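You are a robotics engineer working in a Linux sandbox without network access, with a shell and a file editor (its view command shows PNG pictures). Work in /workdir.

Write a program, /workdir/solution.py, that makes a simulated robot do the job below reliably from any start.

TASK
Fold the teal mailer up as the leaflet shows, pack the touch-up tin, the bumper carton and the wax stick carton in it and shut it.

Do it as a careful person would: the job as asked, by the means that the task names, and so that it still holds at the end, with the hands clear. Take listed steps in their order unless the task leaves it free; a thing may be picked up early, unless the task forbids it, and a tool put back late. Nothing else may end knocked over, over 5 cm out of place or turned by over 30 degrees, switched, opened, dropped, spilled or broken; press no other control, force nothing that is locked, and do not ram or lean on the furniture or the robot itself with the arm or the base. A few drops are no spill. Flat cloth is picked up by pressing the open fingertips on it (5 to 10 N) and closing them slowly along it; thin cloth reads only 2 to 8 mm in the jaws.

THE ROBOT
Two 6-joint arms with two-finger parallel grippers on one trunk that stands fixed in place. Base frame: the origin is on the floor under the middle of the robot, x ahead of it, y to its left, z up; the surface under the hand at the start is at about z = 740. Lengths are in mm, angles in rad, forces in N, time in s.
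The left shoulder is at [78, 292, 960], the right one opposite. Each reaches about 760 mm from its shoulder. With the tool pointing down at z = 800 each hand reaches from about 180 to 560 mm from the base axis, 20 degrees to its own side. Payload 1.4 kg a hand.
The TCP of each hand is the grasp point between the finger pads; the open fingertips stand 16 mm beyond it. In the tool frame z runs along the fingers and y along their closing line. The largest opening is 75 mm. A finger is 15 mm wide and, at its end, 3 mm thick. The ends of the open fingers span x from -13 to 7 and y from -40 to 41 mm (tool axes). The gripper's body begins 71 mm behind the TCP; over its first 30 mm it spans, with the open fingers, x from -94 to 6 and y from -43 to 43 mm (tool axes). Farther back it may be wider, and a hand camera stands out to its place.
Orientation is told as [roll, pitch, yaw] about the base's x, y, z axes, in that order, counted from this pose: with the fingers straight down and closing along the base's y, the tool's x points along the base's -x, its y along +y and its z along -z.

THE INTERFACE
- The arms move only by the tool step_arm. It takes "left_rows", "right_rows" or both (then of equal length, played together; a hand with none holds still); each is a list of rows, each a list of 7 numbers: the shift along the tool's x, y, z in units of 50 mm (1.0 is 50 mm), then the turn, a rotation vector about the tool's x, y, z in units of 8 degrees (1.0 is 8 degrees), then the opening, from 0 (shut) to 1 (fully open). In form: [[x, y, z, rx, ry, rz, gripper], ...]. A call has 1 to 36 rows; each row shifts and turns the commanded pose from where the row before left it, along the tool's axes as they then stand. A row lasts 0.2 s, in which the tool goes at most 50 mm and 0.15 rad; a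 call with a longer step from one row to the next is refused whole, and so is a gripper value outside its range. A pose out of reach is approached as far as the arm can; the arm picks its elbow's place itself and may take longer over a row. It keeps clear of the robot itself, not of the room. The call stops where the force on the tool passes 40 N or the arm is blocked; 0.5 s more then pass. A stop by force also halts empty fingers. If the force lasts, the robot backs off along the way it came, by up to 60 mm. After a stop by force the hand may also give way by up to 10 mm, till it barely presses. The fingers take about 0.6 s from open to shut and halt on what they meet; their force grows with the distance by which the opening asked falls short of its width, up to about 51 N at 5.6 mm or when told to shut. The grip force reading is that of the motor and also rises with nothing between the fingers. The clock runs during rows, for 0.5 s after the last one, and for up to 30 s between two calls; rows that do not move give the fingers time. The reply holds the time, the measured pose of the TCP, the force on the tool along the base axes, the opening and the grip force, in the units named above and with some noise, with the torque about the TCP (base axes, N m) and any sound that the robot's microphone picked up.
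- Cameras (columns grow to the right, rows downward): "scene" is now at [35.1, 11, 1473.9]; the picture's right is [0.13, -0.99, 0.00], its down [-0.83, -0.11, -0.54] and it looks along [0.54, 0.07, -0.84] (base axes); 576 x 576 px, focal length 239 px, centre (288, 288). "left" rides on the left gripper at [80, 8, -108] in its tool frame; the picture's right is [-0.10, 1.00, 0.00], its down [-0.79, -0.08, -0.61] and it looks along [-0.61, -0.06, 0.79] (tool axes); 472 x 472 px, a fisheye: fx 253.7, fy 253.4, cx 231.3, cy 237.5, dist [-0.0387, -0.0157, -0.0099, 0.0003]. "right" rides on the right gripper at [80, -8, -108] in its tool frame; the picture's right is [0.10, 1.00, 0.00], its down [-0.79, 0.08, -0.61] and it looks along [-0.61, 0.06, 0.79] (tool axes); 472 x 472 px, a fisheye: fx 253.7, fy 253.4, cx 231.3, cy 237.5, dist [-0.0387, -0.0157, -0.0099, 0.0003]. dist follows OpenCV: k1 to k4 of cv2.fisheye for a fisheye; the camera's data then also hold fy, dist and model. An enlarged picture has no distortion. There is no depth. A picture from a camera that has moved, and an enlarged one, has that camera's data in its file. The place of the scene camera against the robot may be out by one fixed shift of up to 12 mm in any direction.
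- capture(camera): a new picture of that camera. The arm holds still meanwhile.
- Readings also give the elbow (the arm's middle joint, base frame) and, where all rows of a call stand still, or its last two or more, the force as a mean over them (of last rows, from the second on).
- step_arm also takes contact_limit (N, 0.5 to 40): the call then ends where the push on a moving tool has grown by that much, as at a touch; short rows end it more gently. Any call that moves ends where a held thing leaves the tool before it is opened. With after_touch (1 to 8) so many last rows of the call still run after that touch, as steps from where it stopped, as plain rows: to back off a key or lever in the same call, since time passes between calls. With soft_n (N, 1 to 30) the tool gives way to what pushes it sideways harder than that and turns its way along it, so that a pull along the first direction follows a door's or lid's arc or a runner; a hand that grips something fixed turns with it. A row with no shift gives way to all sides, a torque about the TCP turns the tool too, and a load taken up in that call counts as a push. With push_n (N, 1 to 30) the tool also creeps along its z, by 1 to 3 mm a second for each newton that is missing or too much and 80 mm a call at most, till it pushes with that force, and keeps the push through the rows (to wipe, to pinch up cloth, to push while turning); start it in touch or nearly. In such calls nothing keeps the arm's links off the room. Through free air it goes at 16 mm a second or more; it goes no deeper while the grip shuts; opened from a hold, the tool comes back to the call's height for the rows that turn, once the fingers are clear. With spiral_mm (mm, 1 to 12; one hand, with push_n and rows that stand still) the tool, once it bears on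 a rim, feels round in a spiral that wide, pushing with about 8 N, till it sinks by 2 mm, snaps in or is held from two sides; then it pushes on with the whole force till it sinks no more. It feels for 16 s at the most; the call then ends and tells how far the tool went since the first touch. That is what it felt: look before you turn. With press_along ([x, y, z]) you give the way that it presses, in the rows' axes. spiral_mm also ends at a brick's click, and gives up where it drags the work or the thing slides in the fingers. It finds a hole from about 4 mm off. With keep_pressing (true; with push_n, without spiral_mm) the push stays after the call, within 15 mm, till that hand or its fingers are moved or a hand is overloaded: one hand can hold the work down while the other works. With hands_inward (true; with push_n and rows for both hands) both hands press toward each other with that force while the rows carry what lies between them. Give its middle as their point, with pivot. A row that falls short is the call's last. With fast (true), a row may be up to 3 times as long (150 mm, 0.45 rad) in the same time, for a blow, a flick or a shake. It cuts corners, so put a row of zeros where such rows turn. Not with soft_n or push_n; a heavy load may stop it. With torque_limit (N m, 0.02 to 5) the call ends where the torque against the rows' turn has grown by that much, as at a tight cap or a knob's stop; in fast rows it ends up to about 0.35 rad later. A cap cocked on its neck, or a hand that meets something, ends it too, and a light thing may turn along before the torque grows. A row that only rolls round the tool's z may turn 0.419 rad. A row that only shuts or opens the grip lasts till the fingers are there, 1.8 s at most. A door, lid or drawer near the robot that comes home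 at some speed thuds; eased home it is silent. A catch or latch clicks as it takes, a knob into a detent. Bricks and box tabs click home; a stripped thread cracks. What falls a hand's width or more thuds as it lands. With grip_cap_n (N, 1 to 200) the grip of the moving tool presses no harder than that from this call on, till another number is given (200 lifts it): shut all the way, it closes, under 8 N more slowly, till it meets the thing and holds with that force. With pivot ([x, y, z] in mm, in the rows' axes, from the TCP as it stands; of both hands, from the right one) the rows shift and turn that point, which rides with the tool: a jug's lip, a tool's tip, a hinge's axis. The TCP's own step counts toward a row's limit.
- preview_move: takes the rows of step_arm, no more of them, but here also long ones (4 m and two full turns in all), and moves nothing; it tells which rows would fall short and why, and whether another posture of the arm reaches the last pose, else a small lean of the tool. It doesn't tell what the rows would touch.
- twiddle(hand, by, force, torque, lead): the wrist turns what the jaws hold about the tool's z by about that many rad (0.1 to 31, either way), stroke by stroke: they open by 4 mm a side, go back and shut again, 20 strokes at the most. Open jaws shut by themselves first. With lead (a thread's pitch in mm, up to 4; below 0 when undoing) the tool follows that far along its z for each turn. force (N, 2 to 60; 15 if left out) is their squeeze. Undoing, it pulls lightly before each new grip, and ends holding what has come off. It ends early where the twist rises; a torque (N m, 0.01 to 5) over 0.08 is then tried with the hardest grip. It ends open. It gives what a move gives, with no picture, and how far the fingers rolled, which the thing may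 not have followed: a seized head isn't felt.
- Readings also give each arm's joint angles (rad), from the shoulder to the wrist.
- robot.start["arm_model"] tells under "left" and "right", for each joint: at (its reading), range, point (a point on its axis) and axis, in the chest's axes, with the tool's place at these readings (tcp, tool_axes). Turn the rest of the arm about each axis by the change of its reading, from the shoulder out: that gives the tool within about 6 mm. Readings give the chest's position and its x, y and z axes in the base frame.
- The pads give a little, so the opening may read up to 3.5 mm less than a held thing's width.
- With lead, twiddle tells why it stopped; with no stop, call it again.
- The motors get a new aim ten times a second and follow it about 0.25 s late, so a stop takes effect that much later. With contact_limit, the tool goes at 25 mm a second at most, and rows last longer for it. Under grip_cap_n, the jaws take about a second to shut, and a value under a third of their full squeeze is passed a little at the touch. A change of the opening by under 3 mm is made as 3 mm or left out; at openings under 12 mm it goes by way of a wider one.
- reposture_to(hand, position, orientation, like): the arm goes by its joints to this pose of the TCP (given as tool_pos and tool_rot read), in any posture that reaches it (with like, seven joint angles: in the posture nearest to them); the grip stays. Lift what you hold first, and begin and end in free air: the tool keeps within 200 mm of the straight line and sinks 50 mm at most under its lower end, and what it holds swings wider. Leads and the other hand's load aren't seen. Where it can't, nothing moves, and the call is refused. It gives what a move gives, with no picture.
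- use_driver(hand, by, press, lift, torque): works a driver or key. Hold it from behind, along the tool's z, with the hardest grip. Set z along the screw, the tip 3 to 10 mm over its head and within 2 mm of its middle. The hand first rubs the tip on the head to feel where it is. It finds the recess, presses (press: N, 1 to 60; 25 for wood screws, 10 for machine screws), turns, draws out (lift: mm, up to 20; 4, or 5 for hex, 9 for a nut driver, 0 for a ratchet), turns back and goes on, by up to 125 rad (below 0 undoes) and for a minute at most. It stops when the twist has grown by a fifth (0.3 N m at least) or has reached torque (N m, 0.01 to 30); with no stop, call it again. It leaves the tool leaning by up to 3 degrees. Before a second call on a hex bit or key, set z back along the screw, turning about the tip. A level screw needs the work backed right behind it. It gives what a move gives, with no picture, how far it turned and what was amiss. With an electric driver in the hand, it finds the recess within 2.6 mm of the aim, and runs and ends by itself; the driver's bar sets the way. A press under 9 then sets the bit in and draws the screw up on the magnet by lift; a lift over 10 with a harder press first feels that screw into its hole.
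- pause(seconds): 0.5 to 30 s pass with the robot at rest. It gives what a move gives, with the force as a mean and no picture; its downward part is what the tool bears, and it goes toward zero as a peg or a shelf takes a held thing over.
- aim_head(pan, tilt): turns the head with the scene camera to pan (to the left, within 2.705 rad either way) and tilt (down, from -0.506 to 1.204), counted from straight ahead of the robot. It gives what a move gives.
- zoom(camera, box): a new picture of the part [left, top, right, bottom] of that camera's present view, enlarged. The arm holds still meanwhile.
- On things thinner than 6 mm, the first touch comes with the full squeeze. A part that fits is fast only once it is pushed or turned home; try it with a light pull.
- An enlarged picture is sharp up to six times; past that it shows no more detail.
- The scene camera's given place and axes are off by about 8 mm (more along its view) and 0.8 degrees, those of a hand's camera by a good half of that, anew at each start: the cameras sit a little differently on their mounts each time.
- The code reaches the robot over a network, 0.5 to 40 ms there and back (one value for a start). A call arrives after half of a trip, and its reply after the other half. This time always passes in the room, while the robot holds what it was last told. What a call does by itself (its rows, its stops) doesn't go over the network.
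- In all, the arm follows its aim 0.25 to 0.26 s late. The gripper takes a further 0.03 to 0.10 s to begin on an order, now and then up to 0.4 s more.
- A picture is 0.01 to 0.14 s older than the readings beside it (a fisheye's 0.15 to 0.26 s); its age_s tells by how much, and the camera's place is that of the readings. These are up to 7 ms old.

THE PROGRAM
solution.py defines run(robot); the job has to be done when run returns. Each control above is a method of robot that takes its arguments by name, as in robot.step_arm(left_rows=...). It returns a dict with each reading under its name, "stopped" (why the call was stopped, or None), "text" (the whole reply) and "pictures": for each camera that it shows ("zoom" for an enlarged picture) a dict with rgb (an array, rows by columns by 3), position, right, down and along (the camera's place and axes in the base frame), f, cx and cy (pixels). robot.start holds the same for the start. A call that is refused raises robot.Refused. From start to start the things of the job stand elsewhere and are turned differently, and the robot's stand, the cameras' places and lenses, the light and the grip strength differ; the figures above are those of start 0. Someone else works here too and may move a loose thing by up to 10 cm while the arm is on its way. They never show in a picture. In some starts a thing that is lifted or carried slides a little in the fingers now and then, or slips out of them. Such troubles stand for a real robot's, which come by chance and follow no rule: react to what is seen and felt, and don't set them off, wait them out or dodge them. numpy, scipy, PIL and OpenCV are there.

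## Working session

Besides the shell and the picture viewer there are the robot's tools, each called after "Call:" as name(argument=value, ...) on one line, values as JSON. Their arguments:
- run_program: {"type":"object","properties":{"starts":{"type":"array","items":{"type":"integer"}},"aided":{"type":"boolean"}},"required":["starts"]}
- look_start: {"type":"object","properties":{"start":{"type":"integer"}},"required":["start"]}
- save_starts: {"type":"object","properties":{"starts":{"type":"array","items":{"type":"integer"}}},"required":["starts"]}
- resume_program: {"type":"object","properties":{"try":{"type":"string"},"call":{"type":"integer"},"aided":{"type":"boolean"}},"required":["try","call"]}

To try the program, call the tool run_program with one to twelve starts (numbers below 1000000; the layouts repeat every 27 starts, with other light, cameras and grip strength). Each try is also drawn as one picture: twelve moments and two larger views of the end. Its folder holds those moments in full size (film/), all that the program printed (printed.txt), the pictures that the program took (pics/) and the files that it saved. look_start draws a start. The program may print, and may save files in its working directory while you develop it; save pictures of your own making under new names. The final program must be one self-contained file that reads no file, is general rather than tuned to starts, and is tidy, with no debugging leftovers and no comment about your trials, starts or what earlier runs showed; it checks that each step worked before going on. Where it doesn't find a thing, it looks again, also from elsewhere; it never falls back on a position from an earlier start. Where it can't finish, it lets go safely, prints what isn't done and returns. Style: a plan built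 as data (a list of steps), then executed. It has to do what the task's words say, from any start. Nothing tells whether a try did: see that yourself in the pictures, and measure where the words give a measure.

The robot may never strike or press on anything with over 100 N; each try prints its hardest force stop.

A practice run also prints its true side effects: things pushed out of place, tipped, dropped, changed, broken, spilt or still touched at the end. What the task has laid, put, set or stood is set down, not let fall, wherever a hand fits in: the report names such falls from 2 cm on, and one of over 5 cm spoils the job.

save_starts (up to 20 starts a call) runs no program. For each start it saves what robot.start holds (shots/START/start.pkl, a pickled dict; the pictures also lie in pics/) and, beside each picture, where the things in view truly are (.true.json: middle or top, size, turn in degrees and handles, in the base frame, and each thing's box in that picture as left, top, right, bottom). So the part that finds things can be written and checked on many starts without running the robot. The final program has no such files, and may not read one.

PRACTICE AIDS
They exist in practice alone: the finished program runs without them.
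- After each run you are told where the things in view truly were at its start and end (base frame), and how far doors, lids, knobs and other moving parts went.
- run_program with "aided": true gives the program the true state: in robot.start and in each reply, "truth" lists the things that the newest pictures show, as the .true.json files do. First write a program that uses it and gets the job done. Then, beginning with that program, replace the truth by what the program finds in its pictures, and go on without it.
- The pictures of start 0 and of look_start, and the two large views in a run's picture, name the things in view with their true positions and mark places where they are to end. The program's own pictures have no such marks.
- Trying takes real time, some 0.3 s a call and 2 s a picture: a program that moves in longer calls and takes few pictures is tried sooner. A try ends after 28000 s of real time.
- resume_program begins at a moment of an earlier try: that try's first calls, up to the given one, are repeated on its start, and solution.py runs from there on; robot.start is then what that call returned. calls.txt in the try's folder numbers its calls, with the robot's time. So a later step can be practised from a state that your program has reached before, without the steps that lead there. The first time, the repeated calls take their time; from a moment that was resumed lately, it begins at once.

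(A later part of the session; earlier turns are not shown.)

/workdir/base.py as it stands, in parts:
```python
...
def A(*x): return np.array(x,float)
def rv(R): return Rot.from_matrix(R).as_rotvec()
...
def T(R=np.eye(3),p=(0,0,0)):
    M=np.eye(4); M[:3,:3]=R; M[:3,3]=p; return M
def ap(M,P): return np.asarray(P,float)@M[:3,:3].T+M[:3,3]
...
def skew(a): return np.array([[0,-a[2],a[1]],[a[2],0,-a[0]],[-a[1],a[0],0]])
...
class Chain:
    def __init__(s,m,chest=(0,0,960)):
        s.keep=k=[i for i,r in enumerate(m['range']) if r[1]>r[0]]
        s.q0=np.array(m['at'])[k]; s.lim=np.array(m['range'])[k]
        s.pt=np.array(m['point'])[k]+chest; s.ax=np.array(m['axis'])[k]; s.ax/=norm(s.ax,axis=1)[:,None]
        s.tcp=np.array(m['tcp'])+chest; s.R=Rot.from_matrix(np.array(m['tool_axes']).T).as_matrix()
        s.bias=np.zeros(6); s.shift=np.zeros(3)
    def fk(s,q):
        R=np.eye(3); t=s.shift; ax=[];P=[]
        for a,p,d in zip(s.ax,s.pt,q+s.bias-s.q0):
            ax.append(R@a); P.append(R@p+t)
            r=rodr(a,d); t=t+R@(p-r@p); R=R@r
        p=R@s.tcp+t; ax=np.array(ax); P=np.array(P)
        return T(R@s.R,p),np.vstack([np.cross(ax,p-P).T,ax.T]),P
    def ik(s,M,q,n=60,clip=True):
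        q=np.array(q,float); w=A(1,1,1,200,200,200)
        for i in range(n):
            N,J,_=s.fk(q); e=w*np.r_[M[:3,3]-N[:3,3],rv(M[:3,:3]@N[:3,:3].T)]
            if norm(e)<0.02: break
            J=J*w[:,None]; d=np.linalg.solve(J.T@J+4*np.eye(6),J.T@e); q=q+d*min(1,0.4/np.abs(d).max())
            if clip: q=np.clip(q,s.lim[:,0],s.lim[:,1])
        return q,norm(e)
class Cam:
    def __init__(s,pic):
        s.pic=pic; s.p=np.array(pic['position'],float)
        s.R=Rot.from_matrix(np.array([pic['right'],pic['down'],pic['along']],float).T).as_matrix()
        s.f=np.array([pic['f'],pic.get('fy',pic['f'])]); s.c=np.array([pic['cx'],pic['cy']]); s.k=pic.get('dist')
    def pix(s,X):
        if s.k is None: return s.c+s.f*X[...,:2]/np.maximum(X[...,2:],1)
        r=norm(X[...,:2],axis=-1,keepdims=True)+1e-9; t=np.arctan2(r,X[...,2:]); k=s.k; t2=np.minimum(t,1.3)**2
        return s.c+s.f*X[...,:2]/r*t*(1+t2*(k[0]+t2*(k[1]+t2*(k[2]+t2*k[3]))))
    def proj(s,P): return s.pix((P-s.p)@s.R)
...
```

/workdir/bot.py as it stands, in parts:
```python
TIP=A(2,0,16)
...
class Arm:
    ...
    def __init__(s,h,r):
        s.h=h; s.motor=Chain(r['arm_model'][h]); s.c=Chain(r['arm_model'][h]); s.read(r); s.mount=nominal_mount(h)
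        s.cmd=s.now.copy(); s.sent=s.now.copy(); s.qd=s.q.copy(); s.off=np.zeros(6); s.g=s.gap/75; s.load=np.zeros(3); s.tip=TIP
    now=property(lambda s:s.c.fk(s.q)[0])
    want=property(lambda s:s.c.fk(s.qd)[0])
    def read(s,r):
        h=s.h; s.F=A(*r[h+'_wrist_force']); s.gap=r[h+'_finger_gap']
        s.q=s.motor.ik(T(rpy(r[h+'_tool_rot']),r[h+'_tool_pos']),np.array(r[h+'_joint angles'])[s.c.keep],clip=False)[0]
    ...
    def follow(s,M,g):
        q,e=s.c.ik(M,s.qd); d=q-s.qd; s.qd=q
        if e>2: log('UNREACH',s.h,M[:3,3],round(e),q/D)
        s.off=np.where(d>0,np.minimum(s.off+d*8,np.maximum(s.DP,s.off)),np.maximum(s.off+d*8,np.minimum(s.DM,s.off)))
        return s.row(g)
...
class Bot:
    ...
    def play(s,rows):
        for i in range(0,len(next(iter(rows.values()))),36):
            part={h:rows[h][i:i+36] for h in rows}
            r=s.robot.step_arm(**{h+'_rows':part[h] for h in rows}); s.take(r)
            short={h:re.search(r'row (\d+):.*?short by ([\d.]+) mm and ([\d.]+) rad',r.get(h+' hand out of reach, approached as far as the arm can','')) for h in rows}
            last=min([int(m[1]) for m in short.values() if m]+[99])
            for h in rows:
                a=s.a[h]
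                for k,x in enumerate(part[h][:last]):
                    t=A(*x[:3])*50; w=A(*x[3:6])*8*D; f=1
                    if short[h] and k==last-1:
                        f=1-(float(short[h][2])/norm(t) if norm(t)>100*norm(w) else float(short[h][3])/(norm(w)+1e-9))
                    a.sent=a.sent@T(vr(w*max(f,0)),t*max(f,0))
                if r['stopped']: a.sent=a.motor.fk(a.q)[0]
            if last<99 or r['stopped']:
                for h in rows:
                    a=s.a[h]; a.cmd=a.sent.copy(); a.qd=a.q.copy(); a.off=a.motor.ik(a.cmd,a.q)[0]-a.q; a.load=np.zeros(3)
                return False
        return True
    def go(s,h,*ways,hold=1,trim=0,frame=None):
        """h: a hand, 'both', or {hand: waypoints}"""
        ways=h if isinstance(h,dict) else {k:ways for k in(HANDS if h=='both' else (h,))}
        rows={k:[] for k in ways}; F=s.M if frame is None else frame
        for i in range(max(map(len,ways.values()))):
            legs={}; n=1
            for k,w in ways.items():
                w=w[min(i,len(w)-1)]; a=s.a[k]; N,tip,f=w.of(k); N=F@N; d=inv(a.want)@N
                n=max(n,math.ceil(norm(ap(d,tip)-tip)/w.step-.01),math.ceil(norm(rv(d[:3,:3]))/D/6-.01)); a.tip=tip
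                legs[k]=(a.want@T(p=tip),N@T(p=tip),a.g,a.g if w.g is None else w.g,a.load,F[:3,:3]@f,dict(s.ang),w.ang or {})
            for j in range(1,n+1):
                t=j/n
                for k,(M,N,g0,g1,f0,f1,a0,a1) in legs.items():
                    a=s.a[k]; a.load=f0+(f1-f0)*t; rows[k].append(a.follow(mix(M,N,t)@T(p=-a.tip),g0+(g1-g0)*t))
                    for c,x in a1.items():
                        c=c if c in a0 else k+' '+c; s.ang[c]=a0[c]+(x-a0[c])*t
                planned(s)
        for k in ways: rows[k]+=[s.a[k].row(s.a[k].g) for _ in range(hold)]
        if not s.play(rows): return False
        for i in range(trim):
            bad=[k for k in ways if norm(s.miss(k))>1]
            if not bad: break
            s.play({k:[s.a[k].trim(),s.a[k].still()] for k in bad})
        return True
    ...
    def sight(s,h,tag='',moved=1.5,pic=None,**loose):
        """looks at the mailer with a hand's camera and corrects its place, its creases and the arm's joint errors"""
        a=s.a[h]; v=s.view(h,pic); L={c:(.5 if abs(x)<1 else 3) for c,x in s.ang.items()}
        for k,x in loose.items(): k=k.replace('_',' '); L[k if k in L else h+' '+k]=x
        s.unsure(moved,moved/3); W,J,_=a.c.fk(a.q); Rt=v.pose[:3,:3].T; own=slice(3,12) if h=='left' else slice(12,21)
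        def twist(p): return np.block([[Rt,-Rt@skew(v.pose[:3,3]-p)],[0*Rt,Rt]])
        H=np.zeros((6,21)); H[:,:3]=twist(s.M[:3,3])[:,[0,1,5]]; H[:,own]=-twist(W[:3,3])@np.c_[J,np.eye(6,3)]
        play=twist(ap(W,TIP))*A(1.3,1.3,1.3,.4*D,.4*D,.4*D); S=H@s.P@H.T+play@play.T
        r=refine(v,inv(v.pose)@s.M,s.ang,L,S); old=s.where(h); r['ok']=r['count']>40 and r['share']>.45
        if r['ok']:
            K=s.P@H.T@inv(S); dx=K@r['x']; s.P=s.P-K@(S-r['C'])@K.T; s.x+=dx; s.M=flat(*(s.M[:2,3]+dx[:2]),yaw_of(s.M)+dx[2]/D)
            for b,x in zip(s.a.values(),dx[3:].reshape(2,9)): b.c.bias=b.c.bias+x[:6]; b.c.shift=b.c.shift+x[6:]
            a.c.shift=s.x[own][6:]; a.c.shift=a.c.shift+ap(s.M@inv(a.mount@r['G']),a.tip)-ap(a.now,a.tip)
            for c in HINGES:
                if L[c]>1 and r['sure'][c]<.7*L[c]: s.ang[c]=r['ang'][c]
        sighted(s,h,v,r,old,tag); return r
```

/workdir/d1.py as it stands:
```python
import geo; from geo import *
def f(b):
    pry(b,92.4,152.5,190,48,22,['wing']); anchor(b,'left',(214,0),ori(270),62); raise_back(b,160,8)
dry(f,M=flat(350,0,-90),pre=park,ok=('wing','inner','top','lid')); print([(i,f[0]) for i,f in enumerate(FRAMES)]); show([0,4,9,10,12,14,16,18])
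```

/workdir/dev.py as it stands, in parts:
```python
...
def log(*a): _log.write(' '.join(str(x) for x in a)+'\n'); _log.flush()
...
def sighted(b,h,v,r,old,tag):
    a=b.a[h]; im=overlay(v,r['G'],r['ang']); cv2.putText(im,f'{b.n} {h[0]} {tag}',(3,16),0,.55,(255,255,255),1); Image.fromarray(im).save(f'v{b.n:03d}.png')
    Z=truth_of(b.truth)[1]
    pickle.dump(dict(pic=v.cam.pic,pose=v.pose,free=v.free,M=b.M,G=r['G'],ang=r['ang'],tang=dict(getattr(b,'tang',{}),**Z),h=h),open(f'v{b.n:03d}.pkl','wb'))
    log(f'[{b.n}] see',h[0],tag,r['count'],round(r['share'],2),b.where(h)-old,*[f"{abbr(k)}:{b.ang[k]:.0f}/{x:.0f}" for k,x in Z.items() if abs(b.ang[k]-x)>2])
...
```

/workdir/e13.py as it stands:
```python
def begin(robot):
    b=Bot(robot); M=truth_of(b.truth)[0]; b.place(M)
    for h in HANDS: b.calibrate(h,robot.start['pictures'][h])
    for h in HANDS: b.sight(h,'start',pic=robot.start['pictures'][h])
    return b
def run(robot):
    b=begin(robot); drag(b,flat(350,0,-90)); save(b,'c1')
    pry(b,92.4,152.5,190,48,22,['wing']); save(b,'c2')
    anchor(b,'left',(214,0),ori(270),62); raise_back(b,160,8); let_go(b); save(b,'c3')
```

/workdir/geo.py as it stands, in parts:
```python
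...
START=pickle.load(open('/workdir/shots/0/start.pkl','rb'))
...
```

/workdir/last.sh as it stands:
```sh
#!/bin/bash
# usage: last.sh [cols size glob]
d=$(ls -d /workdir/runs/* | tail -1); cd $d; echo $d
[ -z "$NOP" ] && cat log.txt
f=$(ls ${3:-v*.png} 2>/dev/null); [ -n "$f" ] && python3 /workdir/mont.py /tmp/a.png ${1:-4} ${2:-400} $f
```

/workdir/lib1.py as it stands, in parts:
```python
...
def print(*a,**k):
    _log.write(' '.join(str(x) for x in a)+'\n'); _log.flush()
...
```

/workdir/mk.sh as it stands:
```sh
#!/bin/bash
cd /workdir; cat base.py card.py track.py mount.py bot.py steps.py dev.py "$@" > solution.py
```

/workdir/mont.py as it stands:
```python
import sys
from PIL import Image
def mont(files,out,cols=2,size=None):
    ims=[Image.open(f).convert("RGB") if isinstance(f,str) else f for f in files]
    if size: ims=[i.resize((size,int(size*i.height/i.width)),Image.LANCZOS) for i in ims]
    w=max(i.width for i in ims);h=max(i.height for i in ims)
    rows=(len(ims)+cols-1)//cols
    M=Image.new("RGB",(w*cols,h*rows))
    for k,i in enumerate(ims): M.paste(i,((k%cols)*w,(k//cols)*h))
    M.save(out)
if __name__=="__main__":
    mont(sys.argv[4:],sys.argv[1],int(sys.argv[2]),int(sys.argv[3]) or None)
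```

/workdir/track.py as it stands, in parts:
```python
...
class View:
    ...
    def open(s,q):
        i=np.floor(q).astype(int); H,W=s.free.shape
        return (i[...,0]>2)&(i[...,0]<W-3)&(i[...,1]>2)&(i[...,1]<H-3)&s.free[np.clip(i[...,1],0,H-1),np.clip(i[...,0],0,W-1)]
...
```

Call:
run_program(starts=[0], aided=true)

```text
start 0: the program ran to its end; ended at 63 s after 42 calls; force stops 0; side effects: none; picture: runs/024_start0/film.png
truly, at the start (base frame, mm): teal mailer middle [440.0, 57.0, 741.0], turned -71.0 degrees; touch-up tin middle [645.0, 437.0, 751.0], turned 155.0 degrees; teal mailer inside top [444.0, 58.0, 743.0], turned -71.0 degrees; bumper carton middle [640.0, -152.0, 750.0], turned 142.0 degrees; wax stick carton middle [466.0, -243.0, 749.0], turned 179.0 degrees; teal mailer right front ear middle [397.0, -91.0, 741.0], turned to -0.0 degrees (shut 90.0, open 0.0); teal mailer front wall middle [355.0, 26.0, 741.0], turned to 0.0 degrees (shut 90.0, open 0.0); teal mailer left front ear middle [314.0, 145.0, 741.0], turned to -0.0 degrees (shut 90.0, open 0.0); teal mailer right outer wall middle [486.0, -74.0, 741.0], turned to -0.0 degrees (shut 90.0, open 0.0); teal mailer right wall top middle [498.0, -109.0, 741.0], turned to 0.0 degrees (shut 90.0, open 0.0); teal mailer left wall top middle [382.0, 222.0, 741.0], turned to 0.0 degrees (shut 90.0, open 0.0); teal mailer left outer wall middle [394.0, 187.0, 741.0], turned to -0.0 degrees (shut 90.0, open 0.0); teal mailer left inner wall middle [369.0, 258.0, 741.0], turned to 0.0 degrees (shut 90.0, open 0.0); teal mailer right inner wall middle [511.0, -144.0, 741.0], turned to 0.0 degrees (shut 90.0, open 0.0); teal mailer left back ear middle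 [483.0, 204.0, 741.0], turned to 0.0 degrees (shut 90.0, open 0.0); teal mailer right back ear middle [566.0, -32.0, 741.0], turned to 0.0 degrees (shut 90.0, open 0.0)
truly, at the end (base frame, mm): teal mailer middle [439.0, 63.0, 742.0], turned -70.0 degrees; touch-up tin middle [645.0, 437.0, 751.0], turned 155.0 degrees; teal mailer inside top [443.0, 64.0, 743.0], turned -70.0 degrees; bumper carton middle [640.0, -152.0, 750.0], turned 142.0 degrees; wax stick carton middle [460.0, -217.0, 749.0], turned -151.0 degrees; teal mailer left wall top middle [380.0, 228.0, 742.0], turned to -0.6 degrees (shut 90.0, open 0.0); teal mailer left outer wall middle [393.0, 193.0, 742.0], turned to 0.1 degrees (shut 90.0, open 0.0); teal mailer left inner wall middle [368.0, 263.0, 742.0], turned to 0.6 degrees (shut 90.0, open 0.0); teal mailer left front ear middle [313.0, 150.0, 742.0], turned to 0.0 degrees (shut 90.0, open 0.0); teal mailer right inner wall middle [511.0, -138.0, 742.0], turned to -0.0 degrees (shut 90.0, open 0.0); teal mailer right wall top middle [498.0, -103.0, 742.0], turned to -0.1 degrees (shut 90.0, open 0.0); teal mailer left back ear middle [482.0, 210.0, 742.0], turned to 0.2 degrees (shut 90.0, open 0.0); teal mailer right front ear middle [397.0, -85.0, 742.0], turned to 0.0 degrees (shut 90.0, open 0.0); teal mailer right outer wall middle [486.0, -67.0, 742.0], turned to 0.0 degrees (shut 90.0, open 0.0); teal mailer front wall middle [354.0, 32.0, 742.0], turned to 0.0 degrees (shut 90.0, open 0.0); teal mailer back wall middle [525.0, 93.0, 742.0], turned to -0.0 degrees (shut 90.0, open 0.0)
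truly, parts that move: teal mailer right front ear turns from 90 (shut) to 0 (open) degrees: -0 at the start, -0 to -0 on the way, 0 at the end; teal mailer front wall turns from 90 (shut) to 0 (open) degrees: 0 at the start, 0 to 0 on the way, 0 at the end; teal mailer left front ear turns from 90 (shut) to 0 (open) degrees: -0 at the start, -0 to -0 on the way, 0 at the end; teal mailer right outer wall turns from 90 (shut) to 0 (open) degrees: -0 at the start, -0 to 0.1 on the way, 0 at the end; teal mailer right wall top turns from 90 (shut) to 0 (open) degrees: 0 at the start, -0.1 to 0.3 on the way, -0.1 at the end; teal mailer left wall top turns from 90 (shut) to 0 (open) degrees: 0 at the start, -0.6 to 0 on the way, -0.6 at the end; teal mailer left outer wall turns from 90 (shut) to 0 (open) degrees: -0 at the start, -0.1 to 0.1 on the way, 0.1 at the end; teal mailer left inner wall turns from 90 (shut) to 0 (open) degrees: 0 at the start, 0 to 0.7 on the way, 0.6 at the end
```

```bash
cd /workdir; ./last.sh 6 300
```

```text
/workdir/runs/024_start0
mount left [  77.2    7.  -106.9] 0.53 0.9
mount right [  77.1   -7.1 -105.4] 0.52 0.4
[0] see l start 303 1.01 [7.1 2.  1.6]
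[0] see r start 302 1.0 [ 0.6  0.9 -0.1]
UNREACH right [481.9 -56.4 826. ] 6 [29.5 87.   2.  88.  88.7  2. ]
[2] see l drag 253 0.94 [-0.6 -1.7  0.2]
[3] see r drag 236 0.97 [ 0.4  0.2 -1.1]
UNREACH right [477.2 -58.1 758. ] 251 [ 29.6 118.    2.   88.   88.5   2.4]
UNREACH right [471.2 -61.2 758. ] 247 [ 29.6 118.    2.   88.   88.5   2.4]
UNREACH right [465.2 -64.2 758. ] 244 [ 29.7 118.    2.   88.   88.5   2.5]
UNREACH right [459.2 -67.3 758. ] 240 [ 29.7 118.    2.   88.   88.5   2.5]
UNREACH right [453.2 -70.3 758. ] 237 [ 29.8 118.    2.   88.   88.5   2.6]
UNREACH right [ 359.1 -124.7  580.3] 9 [ 29.8 118.    2.   88.   88.5   2.6]
UNREACH right [ 361.7 -123.1  587.8] 18 [ 29.8 118.    2.   88.   88.5   2.6]
UNREACH right [ 364.3 -121.5  595.3] 27 [ 29.8 118.    2.   88.   88.5   2.6]
UNREACH right [ 366.9 -119.9  602.7] 36 [ 29.8 118.    2.   88.   88.5   2.6]
UNREACH right [ 369.4 -118.3  610.2] 45 [ 29.8 118.    2.   88.   88.5   2.6]
UNREACH right [ 372.  -116.7  617.6] 54 [ 29.8 118.    2.   88.   88.5   2.6]
UNREACH right [ 374.6 -115.2  625.1] 63 [ 29.8 118.    2.   88.   88.5   2.6]
UNREACH right [ 377.2 -113.6  632.5] 72 [ 29.8 118.    2.   88.   88.5   2.6]
UNREACH right [ 379.7 -112.   639.9] 80 [ 29.9 118.    2.   88.   88.5   2.6]
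UNREACH right [ 382.3 -110.4  647.3] 89 [ 29.9 118.    2.   88.   88.5   2.7]
UNREACH right [ 384.8 -108.9  654.8] 98 [ 29.9 118.    2.   88.   88.5   2.7]
UNREACH right [ 387.4 -107.3  662.2] 107 [ 29.9 118.    2.   88.   88.5   2.7]
UNREACH right [ 389.9 -105.7  669.6] 116 [ 29.9 118.    2.   88.   88.5   2.7]
UNREACH right [ 392.5 -104.2  677. ] 125 [ 29.9 118.    2.   88.   88.5   2.7]
UNREACH right [ 395.1 -102.6  684.4] 134 [ 29.9 118.    2.   88.   88.5   2.7]
UNREACH right [ 397.6 -101.   691.8] 143 [ 29.9 118.    2.   88.   88.5   2.7]
UNREACH right [400.1 -99.4 699.2] 152 [ 29.9 118.    2.   88.   88.5   2.7]
UNREACH right [402.7 -97.9 706.5] 160 [ 29.9 118.    2.   88.   88.5   2.7]
UNREACH right [405.2 -96.3 713.9] 169 [ 30.  118.    2.   88.   88.5   2.7]
UNREACH right [407.8 -94.8 721.3] 178 [ 30.  118.    2.   88.   88.5   2.8]
UNREACH right [410.3 -93.2 728.6] 187 [ 30.  118.    2.   88.   88.5   2.8]
UNREACH right [412.9 -91.6 736. ] 196 [ 30.  118.    2.   88.   88.5   2.8]
UNREACH right [415.4 -90.1 743.3] 205 [ 30.  118.    2.   88.   88.5   2.8]
UNREACH right [418.  -88.5 750.7] 214 [ 30.  118.    2.   88.   88.5   2.8]
UNREACH right [420.5 -86.9 758. ] 222 [ 30.  118.    2.   88.   88.5   2.8]
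UNREACH right [ 357.1 -123.9  580.7] 9 [ 30.  118.    2.   88.   88.5   2.8]
UNREACH right [ 358.4 -123.   588.4] 18 [ 30.  118.    2.   88.   88.5   2.8]
UNREACH right [ 359.8 -122.   596.2] 27 [ 30.1 118.    2.   88.   88.5   2.8]
UNREACH right [ 361.1 -121.1  604. ] 36 [ 30.1 118.    2.   88.   88.5   2.9]
UNREACH right [ 362.5 -120.2  611.7] 45 [ 30.1 118.    2.   88.   88.5   2.9]
UNREACH right [ 363.8 -119.2  619.5] 54 [ 30.1 118.    2.   88.   88.5   2.9]
UNREACH right [ 365.2 -118.3  627.2] 62 [ 30.1 118.    2.   88.   88.5   2.9]
UNREACH right [ 366.5 -117.4  635. ] 71 [ 30.1 118.    2.   88.   88.5   2.9]
UNREACH right [ 367.8 -116.4  642.7] 80 [ 30.2 118.    2.   88.   88.5   2.9]
UNREACH right [ 369.2 -115.5  650.4] 89 [ 30.2 118.    2.   88.   88.5   3. ]
UNREACH right [ 370.5 -114.6  658.2] 98 [ 30.2 118.    2.   88.   88.5   3. ]
UNREACH right [ 371.8 -113.7  665.9] 107 [ 30.2 118.    2.   88.   88.5   3. ]
UNREACH right [ 373.2 -112.8  673.6] 116 [ 30.2 118.    2.   88.   88.5   3. ]
UNREACH right [ 374.5 -111.8  681.3] 125 [ 30.2 118.    2.   88.   88.5   3. ]
UNREACH right [ 375.8 -110.9  689. ] 133 [ 30.3 118.    2.   88.   88.5   3. ]
UNREACH right [ 377.1 -110.   696.7] 142 [ 30.3 118.    2.   88.   88.5   3.1]
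UNREACH right [ 378.4 -109.1  704.4] 151 [ 30.3 118.    2.   88.   88.5   3.1]
UNREACH right [ 379.8 -108.2  712.1] 160 [ 30.3 118.    2.   88.   88.5   3.1]
UNREACH right [ 381.1 -107.3  719.7] 169 [ 30.3 118.    2.   88.   88.5   3.1]
UNREACH right [ 382.4 -106.4  727.4] 178 [ 30.3 118.    2.   88.   88.5   3.1]
UNREACH right [ 383.7 -105.4  735.1] 186 [ 30.4 118.    2.   88.   88.5   3.2]
UNREACH right [ 385.  -104.5  742.7] 195 [ 30.4 118.    2.   88.   88.5   3.2]
UNREACH right [ 386.3 -103.6  750.4] 204 [ 30.4 118.    2.   88.   88.5   3.2]
UNREACH right [ 387.6 -102.7  758. ] 213 [ 30.4 118.    2.   88.   88.5   3.2]
UNREACH right [ 354.4 -122.3  581. ] 9 [ 30.4 118.    2.   88.   88.5   3.2]
UNREACH right [ 354.4 -122.   589.1] 18 [ 30.5 118.    2.   88.   88.5   3.2]
UNREACH right [ 354.5 -121.8  597.2] 27 [ 30.5 118.    2.   88.   88.5   3.3]
UNREACH right [ 354.5 -121.6  605.3] 37 [ 30.5 118.    2.   88.   88.5   3.3]
UNREACH right [ 354.5 -121.4  613.4] 46 [ 30.5 118.    2.   88.   88.5   3.3]
UNREACH right [ 354.6 -121.2  621.5] 55 [ 30.5 118.    2.   88.   88.5   3.3]
UNREACH right [ 354.6 -120.9  629.6] 64 [ 30.6 118.    2.   88.   88.5   3.4]
UNREACH right [ 354.6 -120.7  637.7] 73 [ 30.6 118.    2.   88.   88.5   3.4]
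UNREACH right [ 354.6 -120.5  645.7] 82 [ 30.6 118.    2.   88.   88.5   3.4]
UNREACH right [ 354.7 -120.3  653.8] 91 [ 30.6 118.    2.   88.   88.5   3.4]
UNREACH right [ 354.7 -120.1  661.9] 101 [ 30.7 118.    2.   88.   88.5   3.5]
UNREACH right [ 354.7 -119.9  669.9] 110 [ 30.7 118.    2.   88.   88.5   3.5]
UNREACH right [ 354.7 -119.7  677.9] 119 [ 30.7 118.    2.   88.   88.5   3.5]
UNREACH right [ 354.7 -119.4  686. ] 128 [ 30.7 118.    2.   88.   88.5   3.5]
UNREACH right [ 354.7 -119.2  694. ] 137 [ 30.8 118.    2.   88.   88.5   3.6]
UNREACH right [ 354.7 -119.   702. ] 146 [ 30.8 118.    2.   88.   88.5   3.6]
UNREACH right [ 354.7 -118.8  710.1] 155 [ 30.8 118.    2.   88.   88.5   3.6]
UNREACH right [ 354.7 -118.6  718.1] 164 [ 30.9 118.    2.   88.   88.5   3.6]
UNREACH right [ 354.7 -118.4  726.1] 173 [ 30.9 118.    2.   88.   88.5   3.7]
UNREACH right [ 354.7 -118.2  734.1] 182 [ 30.9 118.    2.   88.   88.5   3.7]
UNREACH right [ 354.7 -118.   742. ] 191 [ 30.9 118.    2.   88.   88.5   3.7]
UNREACH right [ 354.7 -117.8  750. ] 200 [ 31.  118.    2.   88.   88.5   3.8]
UNREACH right [ 354.7 -117.6  758. ] 209 [ 31.  118.    2.   88.   88.5   3.8]
UNREACH right [ 352.7 -118.9  596.2] 26 [ 31.  118.    2.   88.   88.5   3.8]
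UNREACH right [ 353.  -118.6  619.5] 53 [ 31.  118.    2.   88.   88.5   3.8]
UNREACH right [ 353.3 -118.4  642.7] 79 [ 31.  118.    2.   88.   88.5   3.8]
UNREACH right [ 353.6 -118.3  665.9] 105 [ 31.  118.    2.   88.   88.5   3.8]
UNREACH right [ 353.9 -118.1  689. ] 131 [ 31.  118.    2.   88.   88.5   3.8]
UNREACH right [ 354.2 -117.9  712.1] 157 [ 31.  118.    2.   88.   88.5   3.8]
UNREACH right [ 354.5 -117.8  735.1] 183 [ 31.  118.    2.   88.   88.5   3.8]
UNREACH right [ 354.7 -117.6  758. ] 209 [ 31.  118.    2.   88.   88.5   3.8]
!! 5 stopped in row 5 (right hand): the arm was blocked (hand on something outside); the commanded pose is now the measured one
[6] see l dragged 11 0.07 [0. 0. 0.]
[7] see r dragged 13 0.08 [0. 0. 0.]
[7] dragged m[440, 57, 741]-71 | l [167.   47.8   4.1] e[-0.  0.  0.] g0 | r [ 53.7 131.8  -0.6] e[0. 0. 0.] g0
UNREACH right [483.5 -52.7 787.3] 7 [29.8 83.1 12.2 84.7 88.5  2.6]
UNREACH right [483.5 -52.7 806.7] 44 [29.8 79.9 14.3 85.8 88.5  2.6]
UNREACH right [483.5 -52.7 826. ] 26 [29.8 72.6 24.9 82.1 88.5  2.6]
SAVED c1 8
[10] see l pry 12 0.1 [0. 0. 0.]
[11] see r pry 1 0.01 [0. 0. 0.]
[12] down m[440, 57, 742]-71 | l [156.6 188.4   3.8] e[-1.9 -1.5  4.8] g75 | r [160.6 186.9   1.3] e[ 2.1 -3.1  2.3] g75
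[13] in m[440, 62, 742]-70 | l [106.6 185.3   6. ] e[-45.9  -4.7   7. ] g75 | r [116.6 187.3   3.4] e[-35.9  -2.7   4.4] g75
[14] up m[439, 62, 742]-70 | l [115.9 182.3  33. ] e[-16.7  -7.7 -11.7] g75 | r [116.4 179.9  25.7] e[-16.2 -10.1 -18.9] g75
[16] see l pried 17 0.12 [0. 0. 0.] lw:17/0
[17] see r pried 2 0.01 [0. 0. 0.] lw:17/0
SAVED c2 18
[20] see l anchor 20 0.12 [0. 0. 0.]
[21] held m[439, 62, 742]-70 | l [215.   -3.8   1.2] e[ 1.  -3.8 -0.8] g63
[24] see r wing 37 0.16 [0. 0. 0.]
[25] under m[439, 62, 742]-70 | r [129.4 186.    1. ] e[ 1.4  1.5 -4. ] g0
[27] see r push 21 0.12 [0. 0. 0.]
[27] 45 m[440, 62, 742]-70 | r [ 83.5 145.   70. ] e[ -1.2   0.2 -11.3] g0
[31] see r push 18 0.08 [0. 0. 0.]
[31] 90 m[439, 62, 742]-70 | r [ 80.9  59.6 109.1] e[  0.9  -1.9 -10.9] g0
[34] see r push 17 0.06 [0. 0. 0.] back:125/-0
[34] 125 m[439, 62, 742]-70 | r [80.2 -9.9 92.3] e[ 0.2 -3.1 -6.8] g0
[37] see r push 14 0.06 [0. 0. 0.] back:160/-0
[37] 160 m[439, 62, 742]-70 | r [ 81.9 -46.2  33.3] e[ 1.9 -5.8 -7.3] g0
[39] waited m[439, 63, 742]-70 | r [ 81.6 -47.   32.8] e[ 1.6 -6.6 -7.8] g0
[41] see r rest 19 0.07 [0. 0. 0.] back:88/-0
[41] rest m[439, 63, 742]-70
SAVED c3 42
```

View /tmp/a.png

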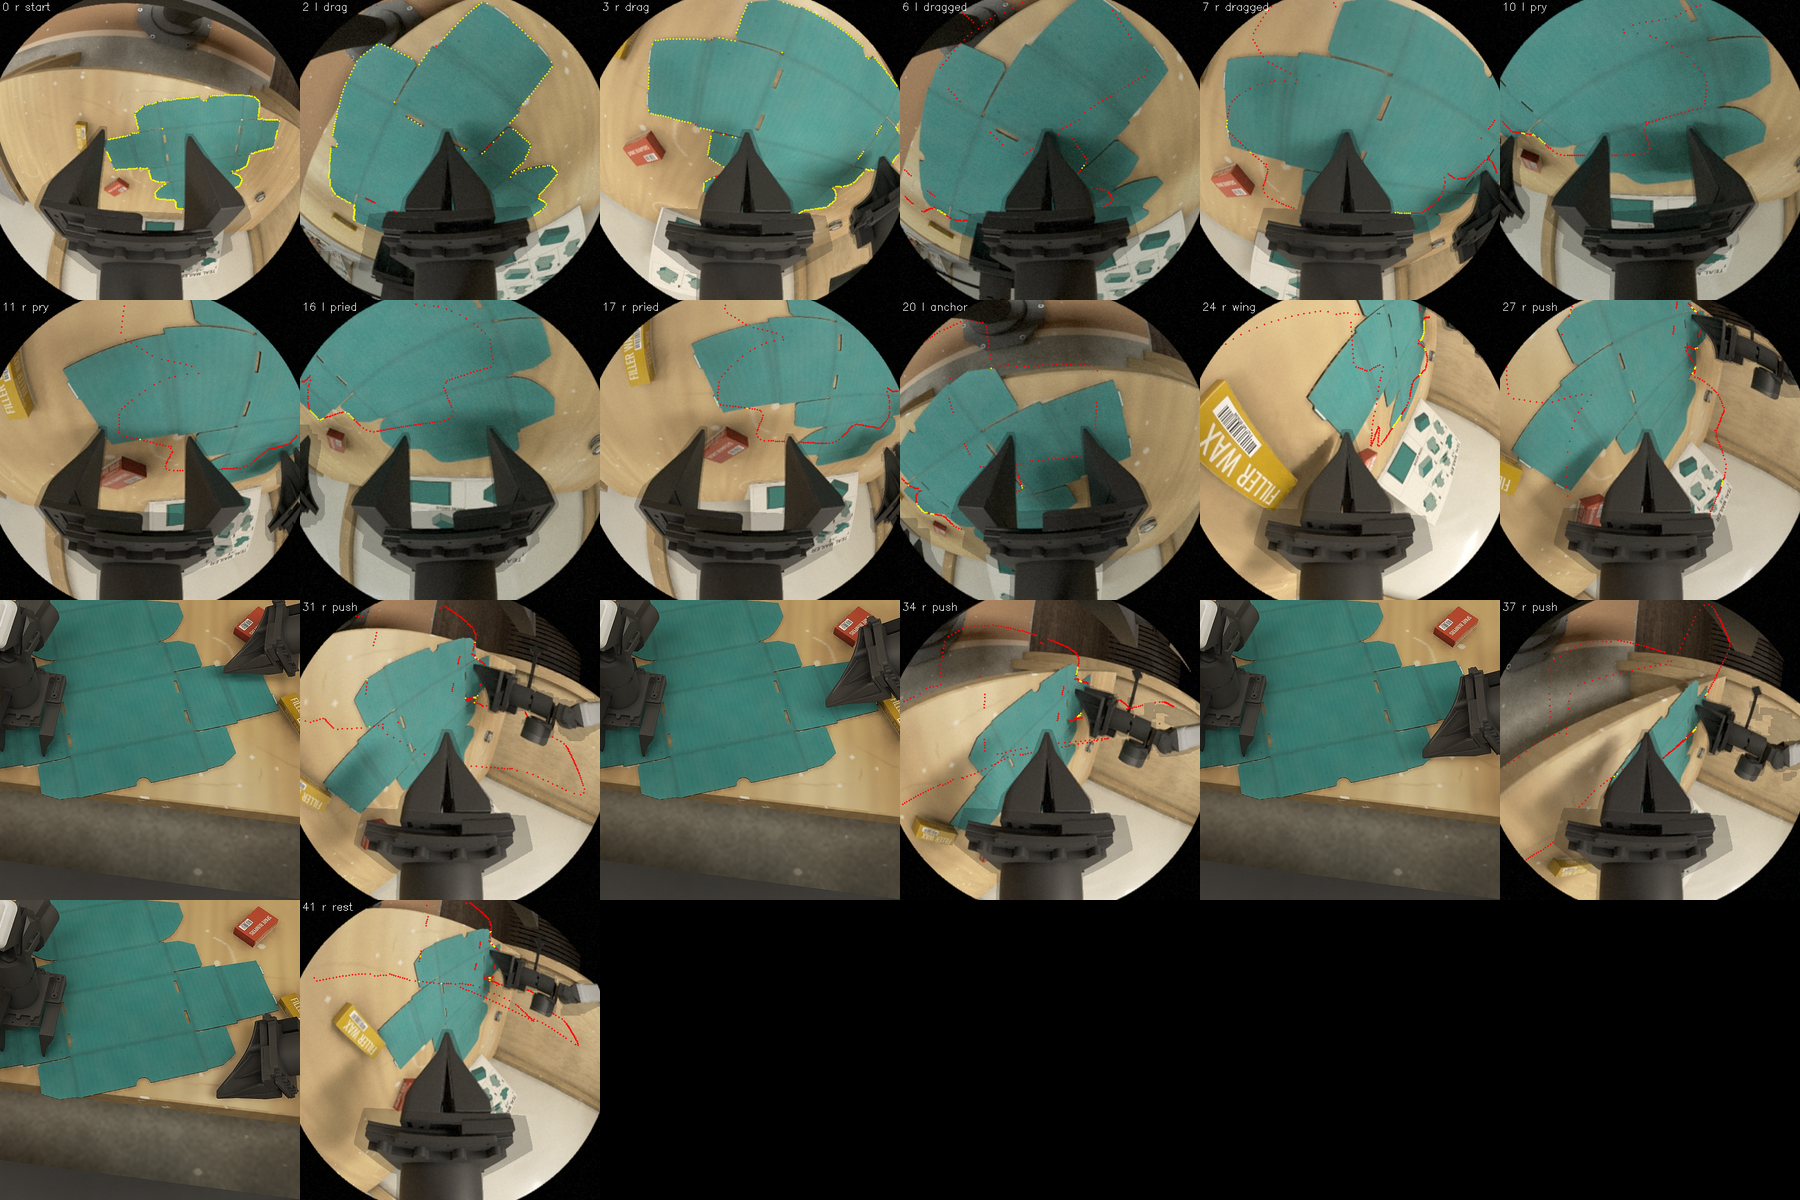

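```bash
cd /workdir; python3 - <<'E'
from geo import *
c=Chain(START['arm_model']['right']); print(c.lim/D)
for j3 in (0,5,10,15,20,25,30,40,50):
    q=c.q0.copy(); q[2]=j3*D; P=c.fk(q)[2]; print(j3,norm(P[3]-P[1]))
print(c.fk(c.q0)[2])
E
```

```text
[[-148.  173.]
 [ -88.  118.]
 [   2.  175.]
 [ -88.   88.]
 [   2.  178.]
 [-118.  118.]]
0 512.5463099320062
5 514.7569307576827
10 515.9882055067353
15 516.2377866378782
20 515.5051983055267
25 513.7918372497252
30 511.1009701841315
40 502.80909462561476
50 490.6927859992588
[[  60.  -300.   919.1]
 [  76.6 -288.9  960. ]
 [ 150.8 -239.7 1208.6]
 [ 360.4 -100.5 1191.3]
 [ 393.6  -78.5 1117.5]
 [ 360.9 -100.4 1082. ]]
```

```bash
cd /workdir; python3 - <<'E'
s=open('base.py').read()
i=s.index("    def ik(s"); j=s.index("class Cam")
s=s[:i]+'''    def ik(s,M,q,tip=(0,0,0),clip=True):
        """joint angles for the pose M; where it is out of reach, the point tip keeps its place and the tool leans"""
        q=np.array(q,float); w=A(1,1,1,40,40,40); lo,hi=s.safe if clip else (q-9,q+9); goal=ap(M,tip); q=np.clip(q,lo,hi)
        for i in range(60):
            N,J,_=s.fk(q); p=ap(N,tip); e=np.r_[goal-p,rv(M[:3,:3]@N[:3,:3].T)]
            J=np.vstack([J[:3]-skew(p-N[:3,3])@J[3:],J[3:]])*w[:,None]; free=np.ones(6,bool)
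            for k in range(4):
                F=J*free; d=np.linalg.solve(F.T@F+np.eye(6),F.T@(w*e)); stuck=(q<=lo)&(d<0)|(q>=hi)&(d>0)
                if not stuck.any(): break
                free&=~stuck
            q=np.clip(q+d*min(1,.3/(np.abs(d).max()+1e-12)),lo,hi)
            if np.abs(d).max()<1e-4: break
        return q,norm(e*A(1,1,1,1/D,1/D,1/D))
'''+s[j:]
s=s.replace("s.bias=np.zeros(6);","s.safe=(s.lim[:,0]+A(3,3,27,3,3,3)*D,s.lim[:,1]-3*D); s.bias=np.zeros(6);")
open('base.py','w').write(s)
s=open('bot.py').read()
s=s.replace("q,e=s.c.ik(M,s.qd); d=q-s.qd; s.qd=q\n        if e>2: log('UNREACH',s.h,M[:3,3],round(e),q/D)","q,e=s.c.ik(M,s.qd,s.tip); d=q-s.qd; s.qd=q; s.short=max(s.short,e)")
s=s.replace("s.tip=TIP\n","s.tip=TIP; s.short=0\n").replace("a.motor.ik(a.cmd,a.q)","a.motor.ik(a.cmd,a.q,clip=False)")
s=s.replace("        if not s.play(rows): return False\n        for i in range(trim)","        for k in ways:\n            if s.a[k].short>2: log('UNREACH',k,round(s.a[k].short),s.a[k].qd/D)\n            s.a[k].short=0\n        if not s.play(rows): return False\n        for i in range(trim)")
s=s.replace("sighted(s,h,v,r,old,tag); return r","sighted(s,h,v,r,old,tag)\n        if not r['ok']: raise Trouble('lost sight of the mailer')\n        return r")
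s="class Trouble(Exception): pass\n"+s
open('bot.py','w').write(s)
E
cat >> dev.py <<'E'
def run(robot):
    try: main(robot)
    except Trouble as e: log('TROUBLE',e)
E
sed -i 's/^def run(robot)/def main(robot)/' e13.py
python3 - <<'E'
s=open('/workdir/e13.py').read(); i=s.index('def main')
open('/workdir/dev.py','a').write(s[:i]); open('/workdir/e13.py','w').write(s[i:])
E
./mk.sh e13.py; python3 d1.py | head -5
```

```text
see push r:far=602 r:f+1/rw=-9 r:f-1/rw=-10 r:f+2/rw=-0 r:f-2/rw=-3
see push r:f+1/rw=-10 r:f+2/rw=-1 r:f-1/rw=-7 r:f-2/rw=-8 r:rail/rw=3
[(0, 'see pry'), (1, 'see pry'), (2, 'down'), (3, 'in'), (4, 'up'), (5, 'see pried'), (6, 'see pried'), (7, 'see anchor'), (8, 'held'), (9, 'see wing'), (10, 'under'), (11, 'see push'), (12, '45'), (13, 'see push'), (14, '90'), (15, 'see push'), (16, '125'), (17, 'see push'), (18, '160'), (19, 'waited'), (20, 'see rest'), (21, 'rest'), (22, 'end')]
```

Call:
run_program(starts=[0], aided=true)

```text
start 0: the program ran to its end; ended at 49 s after 33 calls; force stops 0; side effects: kit box left inner is still touched; picture: runs/025_start0/film.png
truly, at the start (base frame, mm): teal mailer middle [440.0, 57.0, 741.0], turned -71.0 degrees; touch-up tin middle [645.0, 437.0, 751.0], turned 155.0 degrees; teal mailer inside top [444.0, 58.0, 743.0], turned -71.0 degrees; bumper carton middle [640.0, -152.0, 750.0], turned 142.0 degrees; wax stick carton middle [466.0, -243.0, 749.0], turned 179.0 degrees; teal mailer right front ear middle [397.0, -91.0, 741.0], turned to -0.0 degrees (shut 90.0, open 0.0); teal mailer front wall middle [355.0, 26.0, 741.0], turned to 0.0 degrees (shut 90.0, open 0.0); teal mailer left front ear middle [314.0, 145.0, 741.0], turned to -0.0 degrees (shut 90.0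, open 0.0); teal mailer right outer wall middle [486.0, -74.0, 741.0], turned to -0.0 degrees (shut 90.0, open 0.0); teal mailer right wall top middle [498.0, -109.0, 741.0], turned to 0.0 degrees (shut 90.0, open 0.0); teal mailer left wall top middle [382.0, 222.0, 741.0], turned to 0.0 degrees (shut 90.0, open 0.0); teal mailer left outer wall middle [394.0, 187.0, 741.0], turned to -0.0 degrees (shut 90.0, open 0.0); teal mailer left inner wall middle [369.0, 258.0, 741.0], turned to 0.0 degrees (shut 90.0, open 0.0); teal mailer right inner wall middle [511.0, -144.0, 741.0], turned to 0.0 degrees (shut 90.0, open 0.0); teal mailer left back ear middle [483.0, 204.0, 741.0], turned to 0.0 degrees (shut 90.0, open 0.0); teal mailer right back ear middle [566.0, -32.0, 741.0], turned to 0.0 degrees (shut 90.0, open 0.0)
truly, at the end (base frame, mm): teal mailer middle [351.0, -7.0, 742.0], turned -90.0 degrees; touch-up tin middle [645.0, 437.0, 751.0], turned 155.0 degrees; teal mailer inside top [355.0, -7.0, 743.0], turned -90.0 degrees; bumper carton middle [640.0, -152.0, 750.0], turned 142.0 degrees; wax stick carton middle [465.0, -249.0, 749.0], turned -172.0 degrees; teal mailer left inner wall middle [351.0, 207.0, 741.0], turned to 0.0 degrees (shut 90.0, open 0.0); teal mailer left wall top middle [351.0, 169.0, 741.0], turned to -0.0 degrees (shut 90.0, open 0.0); teal mailer left outer wall middle [351.0, 131.0, 741.0], turned to -0.0 degrees (shut 90.0, open 0.0); teal mailer right lid wing middle [532.0, -124.0, 741.0], turned to 0.0 degrees (shut 90.0, open 0.0); teal mailer right back ear middle [441.0, -131.0, 742.0], turned to 0.0 degrees (shut 90.0, open 0.0); teal mailer left back ear middle [440.0, 119.0, 742.0], turned to 0.0 degrees (shut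 90.0, open 0.0); teal mailer left front ear middle [261.0, 118.0, 742.0], turned to 0.0 degrees (shut 90.0, open 0.0); teal mailer lid middle [531.0, -6.0, 741.0], turned to 0.0 degrees (shut 90.0, open 0.0); teal mailer back wall middle [442.0, -6.0, 742.0], turned to -0.0 degrees (shut 90.0, open 0.0); teal mailer tuck flap middle [617.0, -6.0, 741.0], turned to 0.0 degrees (shut 90.0, open 0.0); teal mailer right outer wall middle [351.0, -145.0, 742.0], turned to -0.0 degrees (shut 90.0, open 0.0)
truly, parts that move: teal mailer right front ear turns from 90 (shut) to 0 (open) degrees: -0 at the start, -0 to 0.1 on the way, 0.1 at the end; teal mailer front wall turns from 90 (shut) to 0 (open) degrees: 0 at the start, 0 to 0.1 on the way, 0.1 at the end; teal mailer left front ear turns from 90 (shut) to 0 (open) degrees: -0 at the start, -0 to -0 on the way, 0 at the end; teal mailer right outer wall turns from 90 (shut) to 0 (open) degrees: -0 at the start, -0 to -0 on the way, -0 at the end; teal mailer right wall top turns from 90 (shut) to 0 (open) degrees: 0 at the start, 0 to 0.3 on the way, 0.3 at the end; teal mailer left wall top turns from 90 (shut) to 0 (open) degrees: 0 at the start, 0 to 0.1 on the way, -0 at the end; teal mailer left outer wall turns from 90 (shut) to 0 (open) degrees: -0 at the start, -0 to -0 on the way, -0 at the end; teal mailer left inner wall turns from 90 (shut) to 0 (open) degrees: 0 at the start, 0 to 0 on the way, 0 at the end
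```

```bash
cd /workdir; ./last.sh 6 300
```

```text
/workdir/runs/025_start0
mount left [  77.2    7.  -106.9] 0.53 0.9
mount right [  77.1   -7.1 -105.4] 0.52 0.4
[0] see l start 303 1.01 [7.1 2.  1.6]
[0] see r start 302 1.0 [ 0.6  0.9 -0.1]
UNREACH right 31 [29.5 74.5 29.  75.4 88.7  2. ]
[2] see l drag 253 0.94 [-1.1 -1.2  0.1]
[3] see r drag 197 0.97 [ 2.6  0.5 -1.5]
[6] see l dragged 218 0.93 [-3.7 -3.7 -0.9]
[7] see r dragged 195 0.92 [ 6.8 -3.7  0.3]
[7] dragged m[374, 8, 741]-82 | l [112.5  -3.7   3.1] e[-1.6  2.3  2. ] g0 | r [123.4 -30.2   2.3] e[-1.5 10.2  0. ] g0
[9] see l dragged 217 0.9 [-0.5  1.9  0. ]
[10] see r dragged 206 0.91 [ 2.5 -1.4 -0.4]
[10] dragged m[358, 3, 741]-86 | l [104.3  -6.1   3.1] e[-5.9 -5.1  1.1] g0 | r [121.8 -37.    2.2] e[-1.9  9.4  0.7] g0
[12] see l dragged 199 0.91 [1.3 2.3 0.4]
[13] see r dragged 203 0.92 [ 2.3 -2.4  0.2]
[13] dragged m[355, 2, 741]-87 | l [104.   -6.6   3.1] e[-0.1 -2.7  0.7] g0 | r [120.7 -39.5   2.1] e[-0.5  7.1 -0.1] g0
SAVED c1 14
[16] see l pry 114 1.0 [-1.5 -3.6 -0.2]
[17] see r pry 135 0.99 [-7.2 -0.   0.4]
[18] down m[355, 2, 742]-87 | l [160.7 185.7   0.9] e[ 2.2 -4.3  1.9] g75 | r [161.4 185.4  -0.2] e[ 2.9 -4.6  0.8] g75
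[19] in m[355, 1, 742]-88 | l [146.8 186.9   1.9] e[-5.7 -3.1  2.9] g75 | r [146.1 184.8   0.9] e[-6.4 -5.2  1.9] g75
[20] up m[351, -7, 742]-90 | l [116.4 184.5  37.7] e[-16.2  -5.5  -7. ] g75 | r [115.5 184.   35.5] e[-17.1  -6.   -9.2] g75
[22] see l pried 113 0.8 [11.9  1.4  0.8] rw:17/-0
[23] see r pried 153 0.99 [-9.5  2.8 -0.2]
SAVED c2 24
[26] see l anchor 152 0.96 [-4.   3.3  0.4]
[27] held m[351, -7, 742]-90 | l [216.2  -2.5   1.5] e[ 2.2 -2.5 -0.5] g61
[30] see r wing 169 0.94 [-4.2  0.4  1.3]
[31] under m[351, -7, 742]-90 | r [127.6 187.    8.9] e[-0.4  2.5  3.9] g0
[33] see r push 38 0.21 [0. 0. 0.] back:45/-0
TROUBLE lost sight of the mailer
```

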